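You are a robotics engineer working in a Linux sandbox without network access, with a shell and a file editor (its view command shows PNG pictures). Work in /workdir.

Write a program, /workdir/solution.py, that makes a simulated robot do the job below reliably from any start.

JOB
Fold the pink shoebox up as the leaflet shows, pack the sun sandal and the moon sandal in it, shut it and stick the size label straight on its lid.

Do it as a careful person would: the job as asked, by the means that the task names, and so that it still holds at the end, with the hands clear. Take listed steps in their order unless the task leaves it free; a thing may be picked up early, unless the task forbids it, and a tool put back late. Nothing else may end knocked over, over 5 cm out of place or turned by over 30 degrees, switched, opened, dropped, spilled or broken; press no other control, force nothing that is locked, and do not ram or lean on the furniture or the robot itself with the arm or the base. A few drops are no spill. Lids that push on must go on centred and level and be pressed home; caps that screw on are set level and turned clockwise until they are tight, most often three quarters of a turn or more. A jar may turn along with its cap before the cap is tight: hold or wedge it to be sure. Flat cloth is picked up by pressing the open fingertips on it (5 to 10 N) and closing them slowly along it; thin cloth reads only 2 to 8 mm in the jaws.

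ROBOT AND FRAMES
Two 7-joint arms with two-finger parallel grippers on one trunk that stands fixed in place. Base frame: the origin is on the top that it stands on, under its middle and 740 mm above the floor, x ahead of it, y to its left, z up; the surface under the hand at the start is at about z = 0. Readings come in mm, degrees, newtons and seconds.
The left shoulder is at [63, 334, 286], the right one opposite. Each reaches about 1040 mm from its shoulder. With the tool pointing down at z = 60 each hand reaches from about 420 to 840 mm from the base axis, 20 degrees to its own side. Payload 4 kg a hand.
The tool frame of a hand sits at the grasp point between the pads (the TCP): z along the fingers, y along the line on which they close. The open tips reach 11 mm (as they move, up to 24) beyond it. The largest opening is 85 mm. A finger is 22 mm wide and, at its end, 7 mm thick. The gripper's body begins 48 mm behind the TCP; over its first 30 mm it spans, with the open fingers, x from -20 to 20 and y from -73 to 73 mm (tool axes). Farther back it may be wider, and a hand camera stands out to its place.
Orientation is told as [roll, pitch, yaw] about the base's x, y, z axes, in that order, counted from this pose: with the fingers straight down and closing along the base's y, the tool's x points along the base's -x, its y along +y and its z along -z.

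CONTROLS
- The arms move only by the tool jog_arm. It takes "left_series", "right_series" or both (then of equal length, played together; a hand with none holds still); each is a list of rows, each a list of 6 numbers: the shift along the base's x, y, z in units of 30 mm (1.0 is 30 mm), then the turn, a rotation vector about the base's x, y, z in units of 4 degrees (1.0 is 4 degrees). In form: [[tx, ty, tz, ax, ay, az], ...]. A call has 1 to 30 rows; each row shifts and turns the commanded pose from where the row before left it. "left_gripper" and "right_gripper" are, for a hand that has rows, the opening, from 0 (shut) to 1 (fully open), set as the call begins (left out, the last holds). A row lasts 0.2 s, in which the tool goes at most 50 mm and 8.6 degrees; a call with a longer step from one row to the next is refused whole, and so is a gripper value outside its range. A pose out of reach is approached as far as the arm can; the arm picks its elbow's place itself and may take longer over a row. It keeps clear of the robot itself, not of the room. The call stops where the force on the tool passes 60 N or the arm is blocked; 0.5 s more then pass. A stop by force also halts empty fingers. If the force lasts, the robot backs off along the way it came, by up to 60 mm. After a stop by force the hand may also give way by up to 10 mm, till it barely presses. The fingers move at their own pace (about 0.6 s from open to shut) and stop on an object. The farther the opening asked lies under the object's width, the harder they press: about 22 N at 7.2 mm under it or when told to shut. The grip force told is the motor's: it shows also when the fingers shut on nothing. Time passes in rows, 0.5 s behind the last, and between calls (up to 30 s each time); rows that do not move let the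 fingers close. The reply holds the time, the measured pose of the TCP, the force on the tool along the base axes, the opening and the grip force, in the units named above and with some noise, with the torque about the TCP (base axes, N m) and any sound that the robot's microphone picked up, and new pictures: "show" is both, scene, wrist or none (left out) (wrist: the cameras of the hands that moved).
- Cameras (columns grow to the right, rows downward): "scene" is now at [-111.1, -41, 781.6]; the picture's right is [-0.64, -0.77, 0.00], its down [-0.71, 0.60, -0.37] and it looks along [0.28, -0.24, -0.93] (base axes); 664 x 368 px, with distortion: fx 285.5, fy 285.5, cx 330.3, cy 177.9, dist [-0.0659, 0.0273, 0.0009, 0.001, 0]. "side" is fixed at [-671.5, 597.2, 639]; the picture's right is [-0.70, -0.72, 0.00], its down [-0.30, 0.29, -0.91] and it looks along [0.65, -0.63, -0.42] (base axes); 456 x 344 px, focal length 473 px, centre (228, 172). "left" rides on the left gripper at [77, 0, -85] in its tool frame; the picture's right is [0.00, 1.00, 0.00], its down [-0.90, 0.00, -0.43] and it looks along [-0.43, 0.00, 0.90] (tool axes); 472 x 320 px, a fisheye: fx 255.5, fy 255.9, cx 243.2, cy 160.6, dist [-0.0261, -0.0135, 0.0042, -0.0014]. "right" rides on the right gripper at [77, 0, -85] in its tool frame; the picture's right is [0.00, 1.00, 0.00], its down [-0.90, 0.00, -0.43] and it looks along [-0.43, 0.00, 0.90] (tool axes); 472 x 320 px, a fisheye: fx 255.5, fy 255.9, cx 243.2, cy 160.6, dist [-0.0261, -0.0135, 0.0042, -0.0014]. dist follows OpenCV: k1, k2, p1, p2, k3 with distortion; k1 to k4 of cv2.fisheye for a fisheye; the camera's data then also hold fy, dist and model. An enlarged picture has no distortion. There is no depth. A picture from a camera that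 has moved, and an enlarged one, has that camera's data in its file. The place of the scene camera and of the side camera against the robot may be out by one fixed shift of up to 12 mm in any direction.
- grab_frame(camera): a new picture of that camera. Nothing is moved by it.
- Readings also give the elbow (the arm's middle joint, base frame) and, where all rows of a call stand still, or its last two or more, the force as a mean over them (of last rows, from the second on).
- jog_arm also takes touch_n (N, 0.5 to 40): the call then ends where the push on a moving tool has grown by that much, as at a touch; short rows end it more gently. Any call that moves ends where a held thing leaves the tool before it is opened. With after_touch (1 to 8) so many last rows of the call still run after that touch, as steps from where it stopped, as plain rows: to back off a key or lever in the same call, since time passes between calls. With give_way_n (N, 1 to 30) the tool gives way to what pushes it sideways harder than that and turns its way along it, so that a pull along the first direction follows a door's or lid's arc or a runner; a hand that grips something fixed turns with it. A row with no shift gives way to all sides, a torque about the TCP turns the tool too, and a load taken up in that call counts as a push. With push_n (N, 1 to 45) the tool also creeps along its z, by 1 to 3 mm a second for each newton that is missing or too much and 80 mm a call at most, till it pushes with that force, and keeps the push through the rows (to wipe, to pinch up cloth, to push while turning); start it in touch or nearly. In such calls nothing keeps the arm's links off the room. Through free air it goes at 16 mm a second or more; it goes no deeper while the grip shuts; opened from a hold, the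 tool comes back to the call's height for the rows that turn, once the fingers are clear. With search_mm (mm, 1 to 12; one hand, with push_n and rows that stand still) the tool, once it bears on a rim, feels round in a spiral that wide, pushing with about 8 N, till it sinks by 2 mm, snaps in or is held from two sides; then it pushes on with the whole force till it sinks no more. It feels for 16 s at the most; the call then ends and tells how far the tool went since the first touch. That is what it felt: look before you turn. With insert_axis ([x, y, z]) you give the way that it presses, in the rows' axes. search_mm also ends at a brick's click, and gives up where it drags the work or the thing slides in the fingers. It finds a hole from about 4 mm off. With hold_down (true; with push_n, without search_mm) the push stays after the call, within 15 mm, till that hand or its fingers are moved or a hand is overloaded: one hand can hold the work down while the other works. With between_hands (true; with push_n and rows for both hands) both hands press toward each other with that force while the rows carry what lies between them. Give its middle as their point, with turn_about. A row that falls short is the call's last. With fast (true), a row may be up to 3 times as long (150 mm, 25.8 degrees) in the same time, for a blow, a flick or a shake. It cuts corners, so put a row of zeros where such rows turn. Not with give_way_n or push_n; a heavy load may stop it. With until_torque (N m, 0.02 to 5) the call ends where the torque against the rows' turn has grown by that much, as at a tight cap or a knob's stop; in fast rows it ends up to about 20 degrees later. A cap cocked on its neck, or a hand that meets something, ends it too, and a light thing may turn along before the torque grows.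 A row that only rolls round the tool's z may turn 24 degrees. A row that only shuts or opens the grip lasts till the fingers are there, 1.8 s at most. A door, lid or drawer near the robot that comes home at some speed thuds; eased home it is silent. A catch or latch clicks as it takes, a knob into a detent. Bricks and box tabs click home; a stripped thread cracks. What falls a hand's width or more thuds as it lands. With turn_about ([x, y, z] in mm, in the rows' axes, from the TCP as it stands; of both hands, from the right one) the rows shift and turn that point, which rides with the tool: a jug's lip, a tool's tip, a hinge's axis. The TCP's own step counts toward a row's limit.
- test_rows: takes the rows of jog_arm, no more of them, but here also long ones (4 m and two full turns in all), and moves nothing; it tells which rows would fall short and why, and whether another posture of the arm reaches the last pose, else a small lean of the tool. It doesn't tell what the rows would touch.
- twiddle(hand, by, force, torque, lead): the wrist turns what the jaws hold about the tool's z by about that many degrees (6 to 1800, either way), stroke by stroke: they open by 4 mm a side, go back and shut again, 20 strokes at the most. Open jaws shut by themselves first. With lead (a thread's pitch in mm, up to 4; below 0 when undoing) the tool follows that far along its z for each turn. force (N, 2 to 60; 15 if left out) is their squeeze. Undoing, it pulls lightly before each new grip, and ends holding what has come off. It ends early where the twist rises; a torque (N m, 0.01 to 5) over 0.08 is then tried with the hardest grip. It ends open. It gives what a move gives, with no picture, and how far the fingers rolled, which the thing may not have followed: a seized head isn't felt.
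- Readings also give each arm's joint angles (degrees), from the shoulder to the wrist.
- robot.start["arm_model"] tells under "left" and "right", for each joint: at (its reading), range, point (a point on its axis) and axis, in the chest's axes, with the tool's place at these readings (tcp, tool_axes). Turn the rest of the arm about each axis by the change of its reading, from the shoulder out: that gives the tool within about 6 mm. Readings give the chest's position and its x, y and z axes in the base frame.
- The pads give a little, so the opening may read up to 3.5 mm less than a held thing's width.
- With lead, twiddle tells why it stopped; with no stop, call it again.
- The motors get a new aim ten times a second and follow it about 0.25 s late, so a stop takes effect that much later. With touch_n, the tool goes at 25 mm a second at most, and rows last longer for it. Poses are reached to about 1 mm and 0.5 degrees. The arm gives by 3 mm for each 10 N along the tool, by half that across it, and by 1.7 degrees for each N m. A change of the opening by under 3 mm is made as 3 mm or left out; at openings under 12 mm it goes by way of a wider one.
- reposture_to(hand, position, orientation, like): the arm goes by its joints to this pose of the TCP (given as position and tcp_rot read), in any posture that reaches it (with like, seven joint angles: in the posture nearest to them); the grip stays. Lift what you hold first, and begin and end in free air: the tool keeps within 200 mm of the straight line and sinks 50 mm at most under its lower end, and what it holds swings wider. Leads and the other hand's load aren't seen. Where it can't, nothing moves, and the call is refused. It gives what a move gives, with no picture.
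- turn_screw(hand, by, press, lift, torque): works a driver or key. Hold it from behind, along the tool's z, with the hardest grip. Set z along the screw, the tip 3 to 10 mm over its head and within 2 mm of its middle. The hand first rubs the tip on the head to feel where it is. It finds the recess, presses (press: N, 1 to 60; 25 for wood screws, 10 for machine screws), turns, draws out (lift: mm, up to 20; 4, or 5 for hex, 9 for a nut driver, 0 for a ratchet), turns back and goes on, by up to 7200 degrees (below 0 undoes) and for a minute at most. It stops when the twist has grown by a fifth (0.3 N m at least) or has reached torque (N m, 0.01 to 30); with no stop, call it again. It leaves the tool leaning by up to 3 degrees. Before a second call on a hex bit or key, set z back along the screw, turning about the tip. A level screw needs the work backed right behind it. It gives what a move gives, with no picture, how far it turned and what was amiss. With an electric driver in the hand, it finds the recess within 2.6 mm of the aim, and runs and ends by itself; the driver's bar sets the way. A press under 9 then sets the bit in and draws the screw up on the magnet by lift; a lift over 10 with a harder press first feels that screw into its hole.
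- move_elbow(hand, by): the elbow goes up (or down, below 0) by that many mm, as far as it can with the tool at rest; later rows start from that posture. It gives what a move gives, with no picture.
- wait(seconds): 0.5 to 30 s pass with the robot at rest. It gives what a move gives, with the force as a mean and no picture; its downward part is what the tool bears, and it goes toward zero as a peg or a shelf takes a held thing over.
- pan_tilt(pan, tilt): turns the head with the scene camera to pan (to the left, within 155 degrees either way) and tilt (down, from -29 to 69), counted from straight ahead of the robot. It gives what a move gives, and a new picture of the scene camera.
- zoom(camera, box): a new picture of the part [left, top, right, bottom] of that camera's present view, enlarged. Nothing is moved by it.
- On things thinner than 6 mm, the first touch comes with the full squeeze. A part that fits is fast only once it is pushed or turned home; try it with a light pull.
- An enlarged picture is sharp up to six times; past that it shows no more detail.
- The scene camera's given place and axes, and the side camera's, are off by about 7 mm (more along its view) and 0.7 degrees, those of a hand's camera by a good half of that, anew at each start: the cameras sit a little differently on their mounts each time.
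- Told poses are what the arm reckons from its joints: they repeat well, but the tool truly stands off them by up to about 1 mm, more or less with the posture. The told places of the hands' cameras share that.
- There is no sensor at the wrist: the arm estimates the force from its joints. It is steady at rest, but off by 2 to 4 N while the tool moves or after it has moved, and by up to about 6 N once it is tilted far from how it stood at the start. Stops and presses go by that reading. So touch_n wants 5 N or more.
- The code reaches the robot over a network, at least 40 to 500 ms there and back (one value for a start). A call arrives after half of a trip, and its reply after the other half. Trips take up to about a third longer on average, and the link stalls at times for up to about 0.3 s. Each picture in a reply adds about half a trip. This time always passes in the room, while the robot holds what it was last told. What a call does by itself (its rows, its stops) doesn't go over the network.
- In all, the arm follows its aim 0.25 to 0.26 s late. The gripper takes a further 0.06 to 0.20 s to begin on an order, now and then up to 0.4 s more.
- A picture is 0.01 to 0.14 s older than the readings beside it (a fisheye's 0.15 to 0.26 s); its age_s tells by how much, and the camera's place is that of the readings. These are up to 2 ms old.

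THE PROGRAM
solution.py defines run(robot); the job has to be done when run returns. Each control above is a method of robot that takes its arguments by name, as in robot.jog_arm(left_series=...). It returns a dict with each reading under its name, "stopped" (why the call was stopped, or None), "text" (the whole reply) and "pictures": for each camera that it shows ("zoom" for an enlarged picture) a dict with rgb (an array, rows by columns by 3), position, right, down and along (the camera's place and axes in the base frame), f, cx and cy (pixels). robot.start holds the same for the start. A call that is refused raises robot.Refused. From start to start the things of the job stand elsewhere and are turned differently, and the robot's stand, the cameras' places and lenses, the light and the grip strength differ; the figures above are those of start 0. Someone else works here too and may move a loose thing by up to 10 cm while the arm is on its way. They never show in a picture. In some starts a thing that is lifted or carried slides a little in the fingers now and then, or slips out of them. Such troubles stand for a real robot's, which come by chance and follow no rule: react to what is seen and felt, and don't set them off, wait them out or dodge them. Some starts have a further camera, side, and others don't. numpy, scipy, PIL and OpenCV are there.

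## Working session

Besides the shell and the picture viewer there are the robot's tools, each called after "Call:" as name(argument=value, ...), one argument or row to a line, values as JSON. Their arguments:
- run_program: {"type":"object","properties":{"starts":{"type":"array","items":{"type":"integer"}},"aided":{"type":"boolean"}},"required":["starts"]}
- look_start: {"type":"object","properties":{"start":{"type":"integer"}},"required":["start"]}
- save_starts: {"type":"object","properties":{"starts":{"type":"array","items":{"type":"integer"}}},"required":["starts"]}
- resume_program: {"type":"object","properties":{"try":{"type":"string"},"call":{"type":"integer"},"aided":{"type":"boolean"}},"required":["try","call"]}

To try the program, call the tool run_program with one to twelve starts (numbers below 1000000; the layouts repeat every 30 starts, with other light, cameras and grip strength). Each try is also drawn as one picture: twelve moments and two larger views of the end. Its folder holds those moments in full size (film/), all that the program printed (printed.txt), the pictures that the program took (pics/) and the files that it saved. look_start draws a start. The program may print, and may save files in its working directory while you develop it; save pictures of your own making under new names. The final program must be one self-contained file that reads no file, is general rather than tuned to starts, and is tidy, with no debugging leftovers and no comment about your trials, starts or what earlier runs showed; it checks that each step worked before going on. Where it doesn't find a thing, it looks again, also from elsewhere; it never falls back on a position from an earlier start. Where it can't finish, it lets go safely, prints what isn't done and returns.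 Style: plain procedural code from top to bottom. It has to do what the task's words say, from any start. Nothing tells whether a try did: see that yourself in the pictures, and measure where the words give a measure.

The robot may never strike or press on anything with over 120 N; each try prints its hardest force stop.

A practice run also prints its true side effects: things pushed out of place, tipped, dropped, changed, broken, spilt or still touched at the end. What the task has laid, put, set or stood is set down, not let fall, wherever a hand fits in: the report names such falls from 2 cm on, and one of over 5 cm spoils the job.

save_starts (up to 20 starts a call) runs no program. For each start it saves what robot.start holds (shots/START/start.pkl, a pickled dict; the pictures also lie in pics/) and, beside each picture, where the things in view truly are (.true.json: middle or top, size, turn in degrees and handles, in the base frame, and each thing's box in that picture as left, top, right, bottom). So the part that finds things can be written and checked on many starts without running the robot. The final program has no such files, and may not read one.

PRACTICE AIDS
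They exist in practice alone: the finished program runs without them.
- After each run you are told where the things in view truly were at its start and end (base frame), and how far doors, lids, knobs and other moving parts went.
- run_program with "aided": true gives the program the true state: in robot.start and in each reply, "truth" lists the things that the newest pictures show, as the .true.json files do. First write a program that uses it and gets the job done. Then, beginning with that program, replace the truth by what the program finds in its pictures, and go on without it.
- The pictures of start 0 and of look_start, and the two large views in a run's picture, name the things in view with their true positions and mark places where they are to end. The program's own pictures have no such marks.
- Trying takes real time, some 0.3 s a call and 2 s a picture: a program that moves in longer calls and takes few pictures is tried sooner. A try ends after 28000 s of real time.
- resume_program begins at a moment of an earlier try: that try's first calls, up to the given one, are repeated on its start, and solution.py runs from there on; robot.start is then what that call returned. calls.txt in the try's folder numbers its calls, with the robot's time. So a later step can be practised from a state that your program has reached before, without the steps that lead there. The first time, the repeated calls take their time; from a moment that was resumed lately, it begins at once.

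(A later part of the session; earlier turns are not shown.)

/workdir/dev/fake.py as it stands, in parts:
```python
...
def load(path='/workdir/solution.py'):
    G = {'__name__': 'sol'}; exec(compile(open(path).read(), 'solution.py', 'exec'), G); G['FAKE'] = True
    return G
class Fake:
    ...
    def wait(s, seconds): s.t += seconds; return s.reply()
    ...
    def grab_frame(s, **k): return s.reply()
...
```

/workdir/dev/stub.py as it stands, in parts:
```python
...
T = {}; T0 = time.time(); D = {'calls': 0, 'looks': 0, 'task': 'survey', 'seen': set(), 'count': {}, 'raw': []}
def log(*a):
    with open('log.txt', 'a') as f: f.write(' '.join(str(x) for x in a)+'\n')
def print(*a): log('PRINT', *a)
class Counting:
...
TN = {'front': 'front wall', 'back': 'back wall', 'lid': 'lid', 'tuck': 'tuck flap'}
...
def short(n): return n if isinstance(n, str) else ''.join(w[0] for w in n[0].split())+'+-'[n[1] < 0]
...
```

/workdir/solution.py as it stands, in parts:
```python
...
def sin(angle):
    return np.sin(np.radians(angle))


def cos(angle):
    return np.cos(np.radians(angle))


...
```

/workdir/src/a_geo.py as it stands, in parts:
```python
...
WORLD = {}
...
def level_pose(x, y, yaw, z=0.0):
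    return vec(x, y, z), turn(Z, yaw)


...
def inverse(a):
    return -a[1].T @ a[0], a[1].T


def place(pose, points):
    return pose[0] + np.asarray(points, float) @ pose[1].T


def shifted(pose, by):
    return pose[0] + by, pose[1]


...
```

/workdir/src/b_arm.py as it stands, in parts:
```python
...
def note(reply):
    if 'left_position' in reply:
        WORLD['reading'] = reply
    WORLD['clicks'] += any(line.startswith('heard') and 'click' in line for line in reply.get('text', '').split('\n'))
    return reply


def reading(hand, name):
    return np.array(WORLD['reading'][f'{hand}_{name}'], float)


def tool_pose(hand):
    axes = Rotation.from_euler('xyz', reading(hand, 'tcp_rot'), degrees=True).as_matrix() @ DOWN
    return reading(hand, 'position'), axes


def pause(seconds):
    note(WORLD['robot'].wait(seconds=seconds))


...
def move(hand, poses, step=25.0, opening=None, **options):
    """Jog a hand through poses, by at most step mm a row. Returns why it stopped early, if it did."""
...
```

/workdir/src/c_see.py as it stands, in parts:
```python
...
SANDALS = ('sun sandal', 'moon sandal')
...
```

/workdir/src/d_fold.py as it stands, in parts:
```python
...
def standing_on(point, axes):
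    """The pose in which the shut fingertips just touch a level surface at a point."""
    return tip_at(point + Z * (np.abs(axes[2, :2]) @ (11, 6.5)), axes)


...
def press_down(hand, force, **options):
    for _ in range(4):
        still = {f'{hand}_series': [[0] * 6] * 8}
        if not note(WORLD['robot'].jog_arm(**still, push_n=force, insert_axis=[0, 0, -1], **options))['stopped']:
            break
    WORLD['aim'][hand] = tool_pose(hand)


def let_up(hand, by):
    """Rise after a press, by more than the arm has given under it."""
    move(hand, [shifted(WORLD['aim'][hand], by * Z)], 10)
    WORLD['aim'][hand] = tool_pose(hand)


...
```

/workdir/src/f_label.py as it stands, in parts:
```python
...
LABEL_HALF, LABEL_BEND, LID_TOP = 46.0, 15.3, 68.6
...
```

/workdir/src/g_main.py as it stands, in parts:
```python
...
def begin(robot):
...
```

View /workdir/pics/c.png

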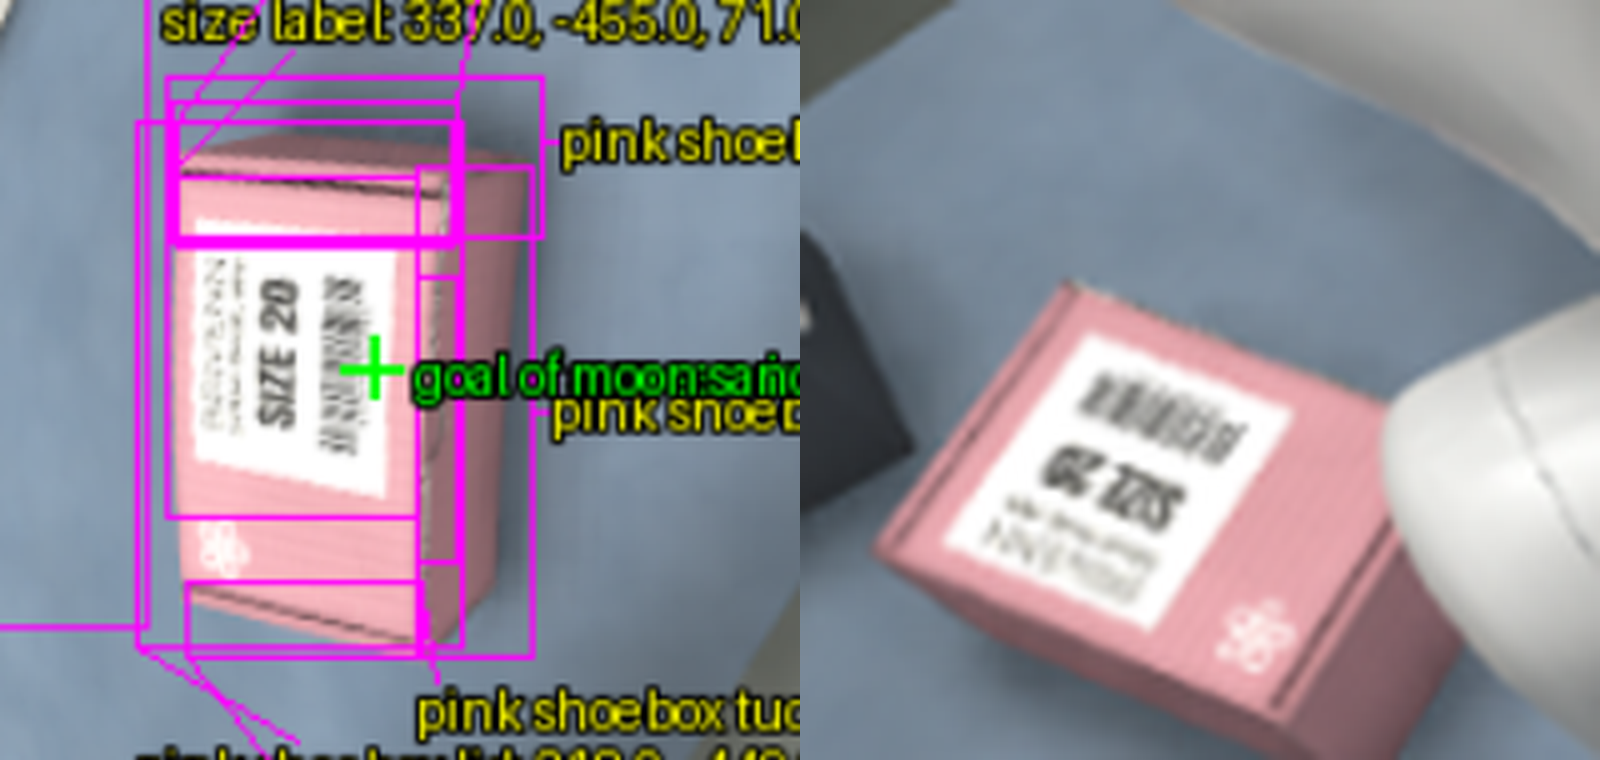

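```bash
cd /workdir; cat mk.sh; cat dev/stub.py; cat dev/truth.py | head -60; grep -n "^def " src/b_arm.py | tr '\n' ';'
```

```text
#!/bin/bash
# ./mk.sh 'TRUST=1; UNTIL=("wing1",)'   -> dev build
cd /workdir; for f in a_geo b_arm c_see c_fit c_look d_place d_fold e_shift e_pack f_label g_main; do [ -f src/$f.py ] && { cat src/$f.py; echo; echo; }; done > solution.py; cat dev/stub.py >> solution.py; echo "$1" >> solution.py; python3 -c "import ast;ast.parse(open('solution.py').read())"


# ---- dev helpers
import time, pickle, traceback, glob, os
from PIL import Image
np.set_printoptions(precision=1, suppress=True, linewidth=200)
T = {}; T0 = time.time(); D = {'calls': 0, 'looks': 0, 'task': 'survey', 'seen': set(), 'count': {}, 'raw': []}
def log(*a):
    with open('log.txt', 'a') as f: f.write(' '.join(str(x) for x in a)+'\n')
def print(*a): log('PRINT', *a)
class Counting:
    def __init__(s, r): s.r = r; s.Refused = r.Refused; s.start = r.start
    def __getattr__(s, k):
        def f(**kw):
            try: out = getattr(s.r, k)(**kw)
            except s.Refused as e: log('   REFUSED', k, str(e)[:200]); raise
            D['calls'] += 1
            if time.time()-D.get('since', T0) > PATIENCE: raise KeyboardInterrupt('task takes too long')
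            return out
        return f
_note = note
def note(reply):
    for t in reply.get('truth') or []:
        T[t['name'].replace('pink shoebox ', '')] = t; D['seen'].add(t['name'].replace('pink shoebox ', ''))
    if reply.get('stopped'): log('   STOP', f"#{D['calls']}", reply['stopped'][:110])
    for l in reply.get('text', '').split('\n'):
        if l.startswith('heard'): log('     ', l[:80])
    return _note(reply)
TN = {'front': 'front wall', 'back': 'back wall', 'lid': 'lid', 'tuck': 'tuck flap'}
for s_, n_ in ((1, 'right'), (-1, 'left')):
    TN.update({('front ear', s_): n_+' front ear', ('back ear', s_): n_+' back ear', ('outer', s_): n_+' outer wall', ('rim', s_): n_+' wall top', ('inner', s_): n_+' inner wall', ('wing', s_): n_+' lid wing'})
def short(n): return n if isinstance(n, str) else ''.join(w[0] for w in n[0].split())+'+-'[n[1] < 0]
def true_box():
    b = T['pink shoebox']; yaw = b['yaw']
    ys = [yaw+wrap(heading(np.array(T[TN[n]]['axis'])*PANELS[n][2][0])-yaw) for n in ('front', 'back', 'lid', 'tuck') if TN[n] in D['seen']]
    return level_pose(b['centre'][0], b['centre'][1], np.clip(np.mean(ys), yaw-0.5, yaw+0.5) if ys else yaw)
def true_folds(): return {k: T[n]['now'] for k, n in TN.items() if n in D['seen']}
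def ints(v): return str(np.round(v).astype(int).tolist()).replace(' ', '')
LAST = {}
def changes(folds):
    now = {short(k): round(v) for k, v in folds.items()}
    out = ' '.join(f'{k}={v}' for k, v in now.items() if abs(LAST.get(k, 0)-v) > 2); LAST.update({k: v for k, v in now.items() if abs(LAST.get(k, 0)-v) > 2})
    return out
def st(h):
    return f"{h[0]} e{ints((tool_pose(h)[0]-WORLD['aim'][h][0])@WORLD['box'][1])} F{ints(reading(h, 'contact_force')@WORLD['box'][1])} o{reading(h, 'opening')}"
def peek(label='', cams=()): log(label)
_developed = developed
def developed(picture, camera):
    p = _developed(picture, camera)
    p['raw'] = {**picture, 'kind': 'x '+camera, 'reading': {k: v for k, v in WORLD['reading'].items() if k not in ('pictures', 'text', 'truth', 'arm_model')}, 'load': dict(WORLD['load'])}
    return p
def record(kind, pictures, **more):
    D['looks'] += 1
    keep = {k: WORLD.get(k) for k in ('box', 'folds', 'things', 'mounts', 'tints', 'poster', 'table', 'solids')}
    pickle.dump({'kind': kind, 'task': D['task'], 'pictures': [p['raw'] for p in pictures], 'W': keep, 'T': T, 'seen': D['seen'], 'call': D['calls'],
                 'true': (true_box(), true_folds()) if 'pink shoebox' in T else None, **more}, open(f"look{D['looks']:03d}.pkl", 'wb'))
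def compare(what):
    if 'pink shoebox' not in T:
        log(f"   {what}{D['looks']}", ints(box_spot()), changes({k: WORLD['folds'][k] for k in PANELS})); return
    box, folds = true_box(), true_folds(); e = compose(inverse(box), WORLD['box'])
    bad = {k: WORLD['folds'][k]-v for k, v in folds.items() if abs(WORLD['folds'][k]-v) > 4}
    log(f"   {what}{D['looks']}", ints([*box[0][:2], yaw_of(box)]), f"tilt{T['pink shoebox']['tilt']}"*(T['pink shoebox']['tilt'] > 1), changes(folds), '| err', vec(*e[0][:2], yaw_of(e)), ' '.join(f'{short(k)}{v:+.0f}' for k, v in bad.items()))
    if TRUST == 0 or (TRUST == 1 and (np.linalg.norm(e[0]) > 5 or max(map(abs, [0, *bad.values()])) > 15)):
        WORLD['box'] = box; WORLD['folds'].update(folds)
        if TRUST: log('   !! took truth')
_fit_box, _fit_blank = globals().get('fit_box'), globals().get('fit_blank')
def fit_box(pictures, *a):
    record('box', pictures, args=a); r = True
    if _fit_box: r = _fit_box(pictures, *a)
    compare('look' if r else f"REJECT{WORLD['misfit']:.2f}_"); D['seen'] = set()
    return r
def fit_blank(pictures):
    record('blank', pictures)
    if _fit_blank: _fit_blank(pictures)
    compare('blank'); D['seen'] = set()
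_find = find
def find(name, pictures, grid):
    pose = _find(name, pictures, grid)
    if grid is not GRID: record('find', pictures, name=name, grid=grid[len(grid)//2, len(grid)//2])
    t = T.get(name if name != 'shoebox' else 'pink shoebox')
    log(f"   find{D['looks']}"*(grid is not GRID) or '   guess', name, pose and ints([*pose[0][:2], yaw_of(pose)]), t and ('true', ints([*t['centre'], t['yaw']+90*(name in SANDALS), t['tilt']])), t and 'box' in WORLD and name in SANDALS and ('inbox', ints(place(inverse(WORLD['box']), t['centre']))))
    return pose
_find_sheet = find_sheet
def find_sheet(pictures, frame):
    record('sheet', [pictures], frame=frame); pose = _find_sheet(pictures, frame); t = T.get('size label')
    log(f"   sheet{D['looks']}", pose and (place(inverse(frame), pose[0]), round(yaw_of(compose(inverse(frame), pose)), 1)), t and ('true', place(inverse(frame), t['centre']), t['yaw'], t['tilt'], round(yaw_of(frame))))
    return pose if TRUST else frame
_get_ready = get_ready
def get_ready(found):
    w, h = _get_ready(found)
    if 'tag' in w: log('  ready', len(found), [(x['hand'][0], round(x['cost']), round(x.get('room', 0)), x.get('tag')) for x in (w, h)])
    return w, h
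def nm(t): return t[0].__name__[:-4]+''.join(str(a)[:2] for a in t[1:])
_settle = settle_box
def settle_box(task, jobs):
    D['since'] = time.time(); D['task'] = nm(task); k = D['count'][nm(task)] = D['count'].get(nm(task), 0)+1
    pickle.dump({'W': {**WORLD, 'robot': 0, 'plan': {(t[0].__name__, *t[1:]): v for t, v in WORLD['plan'].items()}}, 'T': T, 'D': D}, open(f"at{D['calls']}.pkl", 'wb'))
    log(f"== {nm(task)} #{D['calls']} t{WORLD['reading']['t']:.0f} real{time.time()-T0:.0f} cpu{time.process_time():.0f}")
    if k > MOST or nm(task) in UNTIL: raise KeyboardInterrupt('dev stop')
    return _settle(task, jobs)
def wrapf(name, show):
    g = globals()[name]
    def f(*a):
        r = g(*a); log('  ', name, show(r, *a)); return r
    globals()[name] = f
wrapf('plan_spots', lambda r, *a: ints([p for i, p in enumerate(r[0]) if i == 0 or (p != r[0][i-1]).any()]))
wrapf('drag_box', lambda r, g: (r, ints(g)))
wrapf('push_box', lambda r, g: (r, ints(g)))
wrapf('slide_box', lambda r, p: (r, ints(p)))
_move = move
def move(hand, poses, *a, **k):
    if D['task'] in VERBOSE and 'split' in VERBOSE and D.get('playing') and len(poses) > 1:
        for p in poses:
            r = move(hand, [p], *a, **k)
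            if r: return r
        return r
    r = _move(hand, poses, *a, **k)
    if D['task'] in VERBOSE and D.get('playing'):
        e = compose(inverse(WORLD['box']), true_box())
        log('     v', st(hand), ' '.join(f"{short(k)}={T[TN[k]]['now']:.0f}" for k in VERBOSE[D['task']]), ints([*e[0][:2], yaw_of(e)]))
    if r == 'it fell short': log('   fell short', hand, ints(tool_pose(hand)[0]-poses[-1][0]), ints(reading(hand, 'joint angles')))
    return r
wrapf('label_holder', lambda r, h: r.get('tag'))
wrapf('tip_over', lambda r, n, f: (r, ints([*f[0], yaw_of(f)])))
wrapf('carry', lambda r, *a: r)
wrapf('draw_back', lambda r, h: h)
_play = play
def play(*a):
    D['playing'] = 1; _play(*a); D['playing'] = 0
_run = run
def run(robot):
    robot = Counting(robot)
    try:
        if robot.start.get('t', 1) > 0 and not RESUME:
            robot.start = robot.wait(seconds=0.5); begin(robot)
            pictures = [head_picture(pan, 62) for pan in (0, -55, -110, 55, 110)] + [hand_picture(hand) for hand in HANDS]
            map_room(pictures); WORLD['box'] = true_box(); WORLD['folds'].update({k: 90. for k in PANELS if k[0] != 'wing' and k != 'base'}, lid=-58, tuck=42); WORLD['folds'].update(true_folds())
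            WORLD['doubts'] = np.diag(np.r_[np.zeros(SHAPE), np.repeat((8, 0.7, 3, 0.4, 3, 0.4), 3)] ** 2)
            mark_bare(np.linalg.norm(GRID - WORLD['box'][0], axis=-1) < 300); mark_bare(np.linalg.norm(GRID - (150, 0, 0), axis=-1) < 250)
            for k in SANDALS: note_thing(k, level_pose(*T[k]['centre'][:2], T[k]['yaw'] + 90))
            pictures += look_over(WORLD['box'][0], 340, ('left',)) + look_over(WORLD['box'][0], 340, ('right',)); look_at_box()
            note_thing('size label', search('size label', pictures))
            patch_world()
            for k in SANDALS: seek(k)
            work(); clear_hands()
        elif robot.start.get('t', 1) > 0:
            files = [f for r in RESUME for f in glob.glob(f'/workdir/runs/{r}.pkl')]
            c = min((pickle.load(open(f, 'rb')) for f in files), key=lambda c: abs(c['W']['reading']['t']-robot.start.get('t', 0)))
            WORLD.update({'leeway':5,'fallen':set(),'lanes':ORIGIN,**c['W']}, robot=robot, plan={(globals()[t[0]], *t[1:]): v for t, v in c['W']['plan'].items()}); T.update(c['T']); D.update(c['D'], count={}); patch_world()
            work(); clear_hands()
        else: _run(robot)
        log('DONE', f"t{WORLD['reading']['t']:.0f} real{time.time()-T0:.0f} cpu{time.process_time():.0f}")
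    except (Exception, KeyboardInterrupt): log(traceback.format_exc()[-600:])
def patch_world(): pass
TRUST, MOST, UNTIL, RESUME, VERBOSE, PATIENCE = 0, 3, (), (), {}, 900
def aim_head(p):
    d = p-vec(-155, 0, 830)
    WORLD['scene_pic'] = note(WORLD['robot'].pan_tilt(pan=heading(d), tilt=float(min(69, np.degrees(np.arctan2(-d[2], np.hypot(d[0], d[1])))))))['pictures']['scene']
def see_box(label='see', cams=('scene',)):
    peek(label, cams)
    WORLD['box'] = true_box()
    WORLD['folds'].update({k: T[n]['now'] for k, n in TN.items() if n in T})
def true_room():
    t = T.get('label feeder')
    if t: WORLD['solids']['feeder'] = prism(level_pose(t['centre'][0], t['centre'][1], t['yaw']), rectangle(-60, 60, -85, 60), 0, 75)
    WORLD['solids']['leaflet'] = prism(ORIGIN, rectangle(-260, -60, 230, 660), 0, 265)
    WORLD['solids']['wall'] = prism(ORIGIN, rectangle(-2000, -280, -2000, 2000), -700, 2000)
    WORLD['solids']['shirt'] = prism(level_pose(195, -254, 0), rectangle(-110, 110, -120, 120), 0, 50)
def true_sandal(n):
    t = T[n+' sandal']
    return level_pose(t['centre'][0], t['centre'][1], t['yaw'])
def carry(a, spots):
    ways = []
    for spin, tilt in itertools.product((0, 180), (0, 15, -15, 30, -30)):
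        g = (vec(0, 0, 27), turn(X, tilt) @ turn(Z, 90+spin) @ DOWN)
        ways.append(way([backed(g, 90), g, shifted(g, 90*Z)], 70, abs(tilt)/2))
    w, _ = get_ready(pairings(ways, frame=a)); h, ps = w['hand'], [compose(a, p) for p in w['poses']]; g = w['poses'][1]
    move(h, ps[:2], opening=70); set_opening(h, 40); move(h, ps[2:], 40)
    ways = []
    for b in spots:
        q = compose(b, g); ways.append(way([shifted(q, 90*Z), q, backed(q, 90)], 70, hands=(h,)))
    w, _ = get_ready(pairings(ways)); ps = w['poses']
    move(h, ps[:2]); set_opening(h, 70); move(h, ps[2:])
def drag(goal, g, depth):
    ways = []
    for spin in range(0, 360, 30):
        for v, lean in itertools.product((55,), (0, 15, -15)):
            p = standing_on(vec(0, v, CARD), turn(Z, spin) @ turn(Y, lean) @ DOWN)
            a, b = compose(WORLD['box'], p), compose(goal, p)
            ways.append(way([shifted(a, 50*Z), a, b, shifted(b, 50*Z)], g, abs(lean)/2))
    w, _ = get_ready(pairings(ways)); h, ps = w['hand'], w['poses']
    move(h, [shifted(ps[1], 10*Z)], opening=g); move(h, [shifted(ps[1], -depth*Z)], 5); log(st(h))
    move(h, [shifted(ps[2], -depth*Z)], 12); log(st(h)); move(h, ps[3:])
    WORLD['box'] = goal; see_box(f'drag {goal[0]} {heading(goal[1][:, 0]):.0f}')
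CENTROID = vec(0, 56, 0)
def dragged(pose, spot, shift, c=150, n=6):
    poses = [pose]
    for _ in range(n):
        arm = pose[1] @ (spot-CENTROID); d = shift/n
        pose = shifted(compose(swung(place(pose, spot), Z, np.degrees(np.cross(arm, d)[2]/(c*c+arm@arm))), pose), d)
        poses.append(pose)
    return poses
def drag1(spot, shift, depth=6):
    spot = vec(*spot, 0); shift = vec(*shift, 0); ways = []
    track = dragged(WORLD['box'], spot, shift)
    for spin, lean in itertools.product(range(0, 360, 30), (0, 15, -15, 30, -30)):
        p = standing_on(spot+CARD*Z, turn(Z, spin) @ turn(Y, lean) @ DOWN)
        ps = [compose(b, p) for b in track]
        ways.append(way([shifted(ps[0], 50*Z)]+ps+[shifted(ps[-1], 50*Z)], 0, abs(lean)/2+15*abs(ps[3][1][:, 1]@unit(shift)), tag=(spin, lean)))
    w, _ = get_ready(pairings(ways)); h, ps = w['hand'], w['poses']
    move(h, [shifted(ps[1], 10*Z)], opening=0); move(h, [shifted(ps[1], -depth*Z)], 5)
    move(h, [shifted(p, -depth*Z) for p in ps[2:-1]], 12); log(st(h)); move(h, ps[-1:])
    b0 = WORLD['box']; WORLD['box'] = track[-1]; see_box(f'drag {track[-1][0]} {heading(track[-1][1][:, 0]):.0f}')
    log('  follow', place(WORLD['box'], spot)-place(b0, spot), shift, 'turn', wrap(heading(WORLD['box'][1][:, 0])-heading(b0[1][:, 0])), wrap(heading(track[-1][1][:, 0])-heading(b0[1][:, 0])))
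19:def tip_reach(opening):;24:def tool_axes(along, across):;31:def tip_at(point, axes, opening=0.0, x=0.0, y=0.0):;36:def hand_balls(opening):;45:def about_z(a):;50:def about_y(a):;55:def forward(hand, joints):;67:def postures(hand, position, axes, twist, flip):;85:def follow(hand, joints, position, axes):;97:def arm_balls(hand, joints, opening=85.0):;110:def gap_between(a, b):;118:def free_space(points, mast=MAST):;128:def beside_post(hand, points):;134:def off_card(balls, card, fingers_touch):;142:def clearance(hand, balls, card, fingers_touch):;159:def note(reply):;166:def reading(hand, name):;170:def tool_pose(hand):;175:def pause(seconds):;179:def jog_rows(start, poses, step):;190:def move(hand, poses, step=25.0, opening=None, **options):;212:def set_opening(hand, opening):;216:def joint_span(a, b):;220:def elbow_room(hand, joints, blocker):;226:def free_legs(hand, starts, ends, blocker, margin):;237:def route(hand, start, goal, other_joints, apart):;262:def branches(hand, tree, vias, blocker, margin):;272:def reposture(hand, start, goal):;290:def rests(hand):;306:def itinerary(goals):;327:def way(poses, opening=0.0, cost=0.0, hands=HANDS, touch=True, **details):;332:def evenly(poses, count):;345:def options(hand, ways, frame, card, from_here=False):;376:def pairings(ways, helps=None, frame=ORIGIN, card=None, help_card=None):;402:def get_ready(found):;
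```

```bash
cd /workdir; cat > dev/exp_lid.py <<'E'
def state(label):
    r = note(WORLD['robot'].grab_frame(camera='scene')); note(WORLD['robot'].grab_frame(camera='right'))
    log(label, f"t{WORLD['reading'].get('t',0):.0f}", ' '.join(f"{short(k)}={T[n]['now']:.1f}" for k, n in TN.items() if n in D['seen']), [(k, T[k]['centre'], T[k]['tilt']) for k in SANDALS if k in D['seen']], reading('right', 'contact_force')); D['seen'] = set()
def watch(label, steps=(1, 2, 4, 8, 15)):
    state(label)
    for s in steps: note(WORLD['robot'].wait(seconds=s)); state('   ')
def run(robot):
    robot = Counting(robot)
    try:
        robot.start = robot.wait(seconds=0.5); begin(robot)
        watch('after rub', (1, 2, 4, 8, 15, 30, 30))
        WORLD['box'] = box = level_pose(318, -449, -22.4); h = 'right'; axes = tool_pose(h)[1]
        log(place(inverse(box), tool_pose(h)[0]), axes)
        for v, force, hold in ((-36, 15, 0), (-45, 25, 0), (-45, 20, 10)):
            p = standing_on(place(box, (0, v, LID_TOP)), axes)
            move(h, [shifted(WORLD['aim'][h], 20*Z), shifted(p, 30*Z), shifted(p, 3*Z)], 12)
            press_down(h, force); state('pressed')
            if hold: pause(hold); state('held')
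            let_up(h, 12+0.7*force); watch(f'press {v} {force} {hold}')
    except Exception: log(traceback.format_exc()[-800:])
E
./mk.sh "$(cat dev/exp_lid.py)"; sed -n 155,215p src/b_arm.py
```

```text
# ---------------------------------------------------------------- moving

def note(reply):
    if 'left_position' in reply:
        WORLD['reading'] = reply
    WORLD['clicks'] += any(line.startswith('heard') and 'click' in line for line in reply.get('text', '').split('\n'))
    return reply


def reading(hand, name):
    return np.array(WORLD['reading'][f'{hand}_{name}'], float)


def tool_pose(hand):
    axes = Rotation.from_euler('xyz', reading(hand, 'tcp_rot'), degrees=True).as_matrix() @ DOWN
    return reading(hand, 'position'), axes


def pause(seconds):
    note(WORLD['robot'].wait(seconds=seconds))


def jog_rows(start, poses, step):
    rows = []
    for pose in poses:
        shift = pose[0] - start[0]
        twist = np.degrees(Rotation.from_matrix(pose[1] @ start[1].T).as_rotvec())
        count = int(max(np.linalg.norm(shift) / step, np.linalg.norm(twist) / 8)) + 1
        rows += [(np.r_[shift / 30, twist / 4] / count, blend(start, pose, (i + 1) / count)) for i in range(count)]
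        start = pose
    return rows


def move(hand, poses, step=25.0, opening=None, **options):
    """Jog a hand through poses, by at most step mm a row. Returns why it stopped early, if it did."""
    rows = jog_rows(WORLD['aim'][hand], poses, step)
    grip = {} if opening is None else {f'{hand}_gripper': opening / 85}
    while rows:
        series = {f'{hand}_series': [row.tolist() for row, _ in rows[:30]]}
        stopped = note(WORLD['robot'].jog_arm(**series, **grip, **options))['stopped']
        grip = {}
        if stopped:
            WORLD['aim'][hand] = tool_pose(hand)
            if 'held thing' not in stopped or len(WORLD['load'][hand]):
                return stopped
            done = int(np.argmin([np.linalg.norm(pose[0] - tool_pose(hand)[0]) for _, pose in rows[:30]]))
            rows = jog_rows(WORLD['aim'][hand], [pose for _, pose in rows[min(done + 1, len(rows) - 1):]], 45)
        else:
            WORLD['aim'][hand], rows = rows[:30][-1][1], rows[30:]
    if np.linalg.norm(WORLD['aim'][hand][0] - tool_pose(hand)[0]) > 20:
        WORLD['aim'][hand] = tool_pose(hand)
        return 'it fell short'
    return None


def set_opening(hand, opening):
    move(hand, [WORLD['aim'][hand]], opening=opening)
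```

Call:
resume_program(
  try="088_start181",
  call=572,
  aided=true,
)

```text
start 181: the program did not end by itself; ended at 1121 s after 1 calls; force stops 0; side effects: tb box lid is still touched; picture: runs/089_start181/film.png
truly, at the start (base frame, mm): pink shoebox middle [233.0, -439.0, 1.0], turned -37.0 degrees; sun sandal middle [34.0, -117.0, 14.0], turned -53.0 degrees; pink shoebox inside top [236.0, -436.0, 2.0], turned -37.0 degrees; moon sandal middle [160.0, -142.0, 14.0], turned -43.0 degrees; size label middle [514.0, -546.0, 75.0], turned -55.0 degrees; leaflet middle [502.0, -64.0, 133.0], turned -51.0 degrees; label feeder middle [545.0, -525.0, 38.0], turned -55.0 degrees; pink shoebox right inner wall middle [388.0, -557.0, 1.0], turned to 0.0 degrees (shut 90.0, open 0.0); pink shoebox right wall top middle [360.0, -535.0, 1.0], turned to 0.0 degrees (shut 90.0, open 0.0); pink shoebox right outer wall middle [331.0, -513.0, 1.0], turned to -0.0 degrees (shut 90.0, open 0.0); pink shoebox tuck flap middle [400.0, -219.0, 1.0], turned to -0.0 degrees (shut 90.0, open 0.0); pink shoebox right back ear middle [379.0, -433.0, 1.0], turned to 0.0 degrees (shut 90.0, open 0.0); pink shoebox right front ear middle [267.0, -581.0, 1.0], turned to -0.0 degrees (shut 90.0, open 0.0); pink shoebox right lid wing middle [431.0, -353.0, 1.0], turned to 0.0 degrees (shut 90.0, open 0.0); pink shoebox back wall middle [290.0, -364.0, 1.0], turned to -0.0 degrees (shut 90.0, open 0.0); pink shoebox lid middle [346.0, -290.0, 1.0], turned to -0.0 degrees (shut 90.0, open 0.0)
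truly, at the end (base frame, mm): pink shoebox middle [195.0, -518.0, 1.0], turned -52.0 degrees; sun sandal middle [226.0, -512.0, 16.0], turned -145.0 degrees; pink shoebox inside top [198.0, -515.0, 2.0], turned -52.0 degrees; moon sandal middle [183.0, -540.0, 16.0], turned -147.0 degrees; size label middle [390.0, -519.0, 0.0], turned 165.0 degrees; pink shoebox right lid wing middle [351.0, -515.0, 62.0], turned to 58.1 degrees (shut 90.0, open 0.0); pink shoebox lid middle [285.0, -448.0, 43.0], turned to -115.1 degrees (shut 90.0, open 0.0); pink shoebox tuck flap middle [350.0, -397.0, 24.0], turned to 38.7 degrees (shut 90.0, open 0.0); pink shoebox back wall middle [242.0, -481.0, 35.0], turned to 89.1 degrees (shut 90.0, open 0.0); pink shoebox right back ear middle [274.0, -565.0, 34.0], turned to 89.5 degrees (shut 90.0, open 0.0); pink shoebox right wall top middle [248.0, -586.0, 69.0], turned to 93.3 degrees (shut 90.0, open 0.0); pink shoebox right inner wall middle [246.0, -584.0, 35.0], turned to 86.1 degrees (shut 90.0, open 0.0); pink shoebox right outer wall middle [249.0, -588.0, 35.0], turned to 89.6 degrees (shut 90.0, open 0.0); pink shoebox left lid wing middle [247.0, -379.0, 66.0], turned to 94.6 degrees (shut 90.0, open 0.0); pink shoebox right front ear middle [221.0, -606.0, 33.0], turned to 89.5 degrees (shut 90.0, open 0.0); label feeder middle [545.0, -525.0, 38.0], turned -55.0 degrees
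truly, parts that move: pink shoebox right inner wall turns from 90 (shut) to 0 (open) degrees: 0 at the start, 0 to 139.8 on the way, 86.1 at the end; pink shoebox right wall top turns from 90 (shut) to 0 (open) degrees: 0 at the start, 0 to 96.2 on the way, 93.3 at the end; pink shoebox right outer wall turns from 90 (shut) to 0 (open) degrees: -0 at the start, -0.1 to 90.5 on the way, 89.6 at the end; pink shoebox tuck flap turns from 90 (shut) to 0 (open) degrees: -0 at the start, -0 to 141 on the way, 38.7 at the end; pink shoebox right back ear turns from 90 (shut) to 0 (open) degrees: 0 at the start, -6.3 to 148.8 on the way, 89.5 at the end; pink shoebox right front ear turns from 90 (shut) to 0 (open) degrees: -0 at the start, -72.8 to 144 on the way, 89.5 at the end; pink shoebox right lid wing turns from 90 (shut) to 0 (open) degrees: 0 at the start, -1.6 to 166.8 on the way, 58.1 at the end; pink shoebox back wall turns from 90 (shut) to 0 (open) degrees: -0 at the start, -0.1 to 141.1 on the way, 89.1 at the end
Traceback (most recent call last):
  File "solution.py", line 2772, in run
    robot.start = robot.wait(seconds=0.5); begin(robot)
                  ~~~~~~~~~~^^^^^^^^^^^^^
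  File "solution.py", line 2625, in f
    if time.time()-D.get('since', T0) > PATIENCE: raise KeyboardInterrupt('task takes too long')
                                                  ^^^^^^^^^^^^^^^^^^^^^^^^^^^^^^^^^^^^^^^^^^^^^^
KeyboardInterrupt: task takes too long
```

```bash
cd /workdir; cp dev/final_088.py solution.py
cat > dev/lidrise.py <<'E'
import json,sys,numpy as np,cv2
from PIL import Image
def top(run,n,c,yaw,z=68.6,s=5):
    j=json.load(open(f'runs/{run}/pics/{n}_zoom.json')); im=np.array(Image.open(f'runs/{run}/pics/{n}_zoom.png').convert('RGB'))
    u,v=np.meshgrid(np.arange(-100,100,1/s),np.arange(70,-70,-1/s)); a=np.radians(yaw)
    P=np.stack([c[0]+u*np.cos(a)-v*np.sin(a),c[1]+u*np.sin(a)+v*np.cos(a),0*u+z],-1)-j['position']
    d=P@j['along']; x=P@j['right']/d*j['f']+j['cx']; y=P@j['down']/d*j['f']+j['cy']
    ray=np.r_[c,z]-j['position']; per=ray[:2]/-ray[2]; per=np.array([per@[np.cos(a),np.sin(a)],per@[-np.sin(a),np.cos(a)]])
    return cv2.remap(im,x.astype('f4'),y.astype('f4'),cv2.INTER_CUBIC),per
def shift(a,b,box,s=5):
    u0,u1,v0,v1=box; sl=(slice(int((70-v1)*s),int((70-v0)*s)),slice(int((u0+100)*s),int((u1+100)*s)))
    A,B=(cv2.GaussianBlur(i[sl].mean(2).astype('f4'),(0,0),3) for i in (a,b)); W=np.eye(2,3,dtype='f4')
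    try: cc,W=cv2.findTransformECC(A,B,W,cv2.MOTION_TRANSLATION)
    except Exception: return None
    return np.round([W[0,2]/s,-W[1,2]/s,cc],2)
if __name__=='__main__':
    I={n:top('088_start181',n,(318,-449),-22.4) for n in (551,566,585,590,595,627)}
    print('shift per mm rise',I[551][1])
    for n in I: print(n,'label front',shift(I[595][0],I[n][0],(-35,25,-50,-20)),'flower',shift(I[595][0],I[n][0],(-75,-45,28,55)),'wall corner',shift(I[595][0],I[n][0],(80,100,-70,-45)))
    Image.fromarray(np.vstack([np.hstack([I[n][0] for n in r]) for r in ((551,590),(595,627))])).resize((1400,980)).save('pics/c.png')
E
python3 dev/lidrise.py
```

```text
shift per mm rise [ 0.82672619 -0.24491244]
551 label front None flower [0.23 0.35 0.35] wall corner None
566 label front [0.31 0.86 0.31] flower None wall corner None
585 label front [ 0.07 -0.29  0.77] flower [ 0.1  -0.07  0.9 ] wall corner None
590 label front [0.15 0.04 0.99] flower [0.03 0.15 0.91] wall corner None
595 label front [-0. -0.  1.] flower [ 0. -0.  1.] wall corner [ 0. -0.  1.]
627 label front [ 0.54 -3.74  0.99] flower [ 0.7  -3.38  0.9 ] wall corner [ 9.56 -3.55  0.59]
```

View /workdir/pics/c.png

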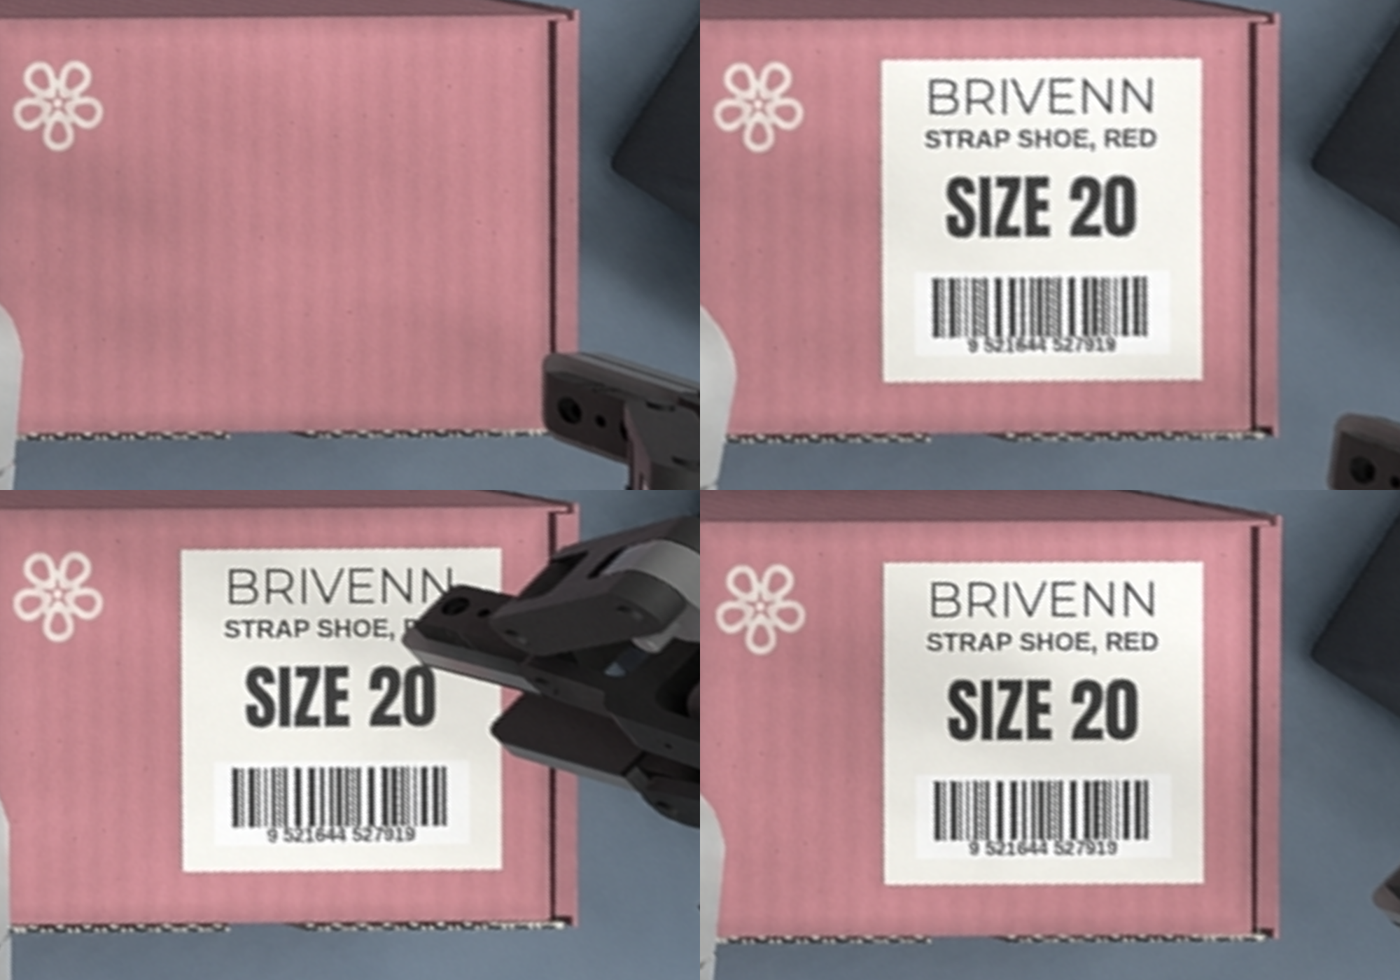

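```bash
cd /workdir; ls runs/088_start181/pics | grep scene.json | tail -2; python3 - <<'E'
import json,glob,numpy as np,cv2
from PIL import Image
import sys; sys.path.insert(0,'dev')
from lidrise import shift
def topf(run,k,c,yaw,z=68.6,s=5):
    j=json.load(open(sorted(glob.glob(f'runs/{run}/pics/*scene.json'))[-1])); im=np.array(Image.open(sorted(glob.glob(f'runs/{run}/film/*'))[k]).convert('RGB'))
    u,v=np.meshgrid(np.arange(-100,100,1/s),np.arange(70,-70,-1/s)); a=np.radians(yaw)
    P=np.stack([c[0]+u*np.cos(a)-v*np.sin(a),c[1]+u*np.sin(a)+v*np.cos(a),0*u+z],-1)-j['position']
    d=P@j['along']; x=P@j['right']/d; y=P@j['down']/d; r=x*x+y*y; k1,k2=j['dist'][:2]; g=1+k1*r+k2*r*r
    x=(x*g*j['f']+j['cx'])*640/664; y=(y*g*j['f']+j['cy'])*640/664+22.6
    return cv2.remap(im,x.astype('f4'),y.astype('f4'),cv2.INTER_CUBIC)
A,B=(topf('088_start181',k,(300,-440),-22.4) for k in (10,11))
print('flower',shift(A,B,(-85,-50,20,55)),'back right',shift(A,B,(75,100,45,70)),'front right',shift(A,B,(80,100,-70,-45)))
Image.fromarray(np.hstack([A,B])).resize((1500,525)).save('pics/c.png')
E
```

```text
035_scene.json
036_scene.json
flower [-0.15 -3.81  0.97] back right [ 0.61 -5.27  0.93] front right [0.49 4.16 0.88]
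```

View /workdir/pics/c.png

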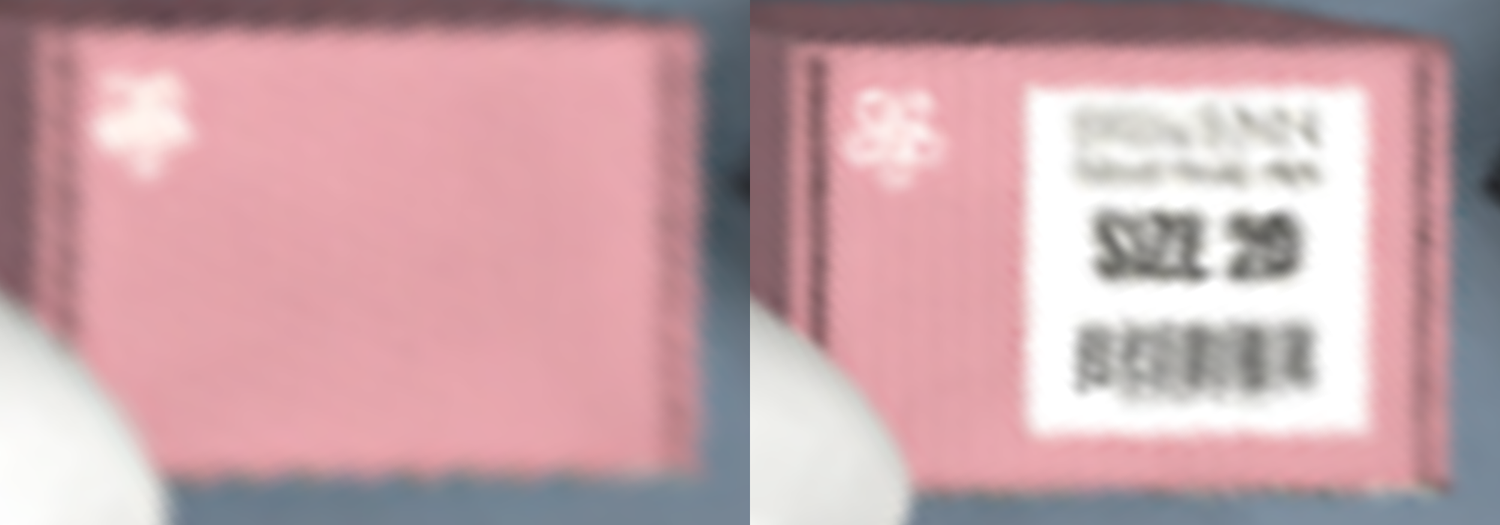

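```bash
cd /workdir; python3 - <<'E'
import glob
from PIL import Image, ImageDraw
o=Image.new('RGB',(1600,3*300))
for k,s in enumerate([159]+list(range(180,190))):
    f=sorted(glob.glob(f'runs/088_start{s}/pics/*zoom.png'),key=lambda p:int(p.split('/')[-1].split('_')[0]))[-1]
    i=Image.open(f).convert('RGB').crop((87,0,577,368)).resize((400,300)); ImageDraw.Draw(i).text((4,4),str(s),fill=(255,255,0)); o.paste(i,(400*(k%4),300*(k//4)))
o.save('pics/c.png')
E
grep -v "s jog_arm$\|s grab_frame$\|s zoom$\|s reposture_to$\|s wait$\|s pan_tilt$" runs/088_start183/calls.txt | cut -c1-200 | head -20; grep -n "def find_sheet" -B2 -A45 src/c_*.py | cut -d- -f3- | head -90
```

```text
src/c_see.py:285:def find_sheet(picture, frame):
    """The label where it lies within a little of a pose, in that pose's plane, or None."""
    grid = patch(np.zeros(3), 85, 1)
    light, rosy = (pick(picture[name], project(picture, place(frame, grid))) for name in ('light', 'rosy'))
    within = covered([LABEL], ORIGIN, grid)
    paper = np.percentile(light[within], 85)
    tinge = min(0.1, np.median(rosy[within & (light >= paper)]))
    white = cv2.morphologyEx(np.float32((light > 0.85 * paper) & (rosy < tinge + 0.07)), cv2.MORPH_CLOSE, np.ones((17, 17)))
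    parts = [([LABEL], 2 * white), ([1.15 * LABEL], -white)]
    pose, _ = best_match(grid, parts, range(-30, 31, 3))
    pose, area = best_match(grid, parts, yaw_of(pose) + np.arange(-2, 2.1, 0.5))
    ink = np.mean(light[covered([0.85 * LABEL], pose, grid)] < 0.7 * paper)
    return compose(frame, pose) if area > 4800 and ink > 0.08 else None
```

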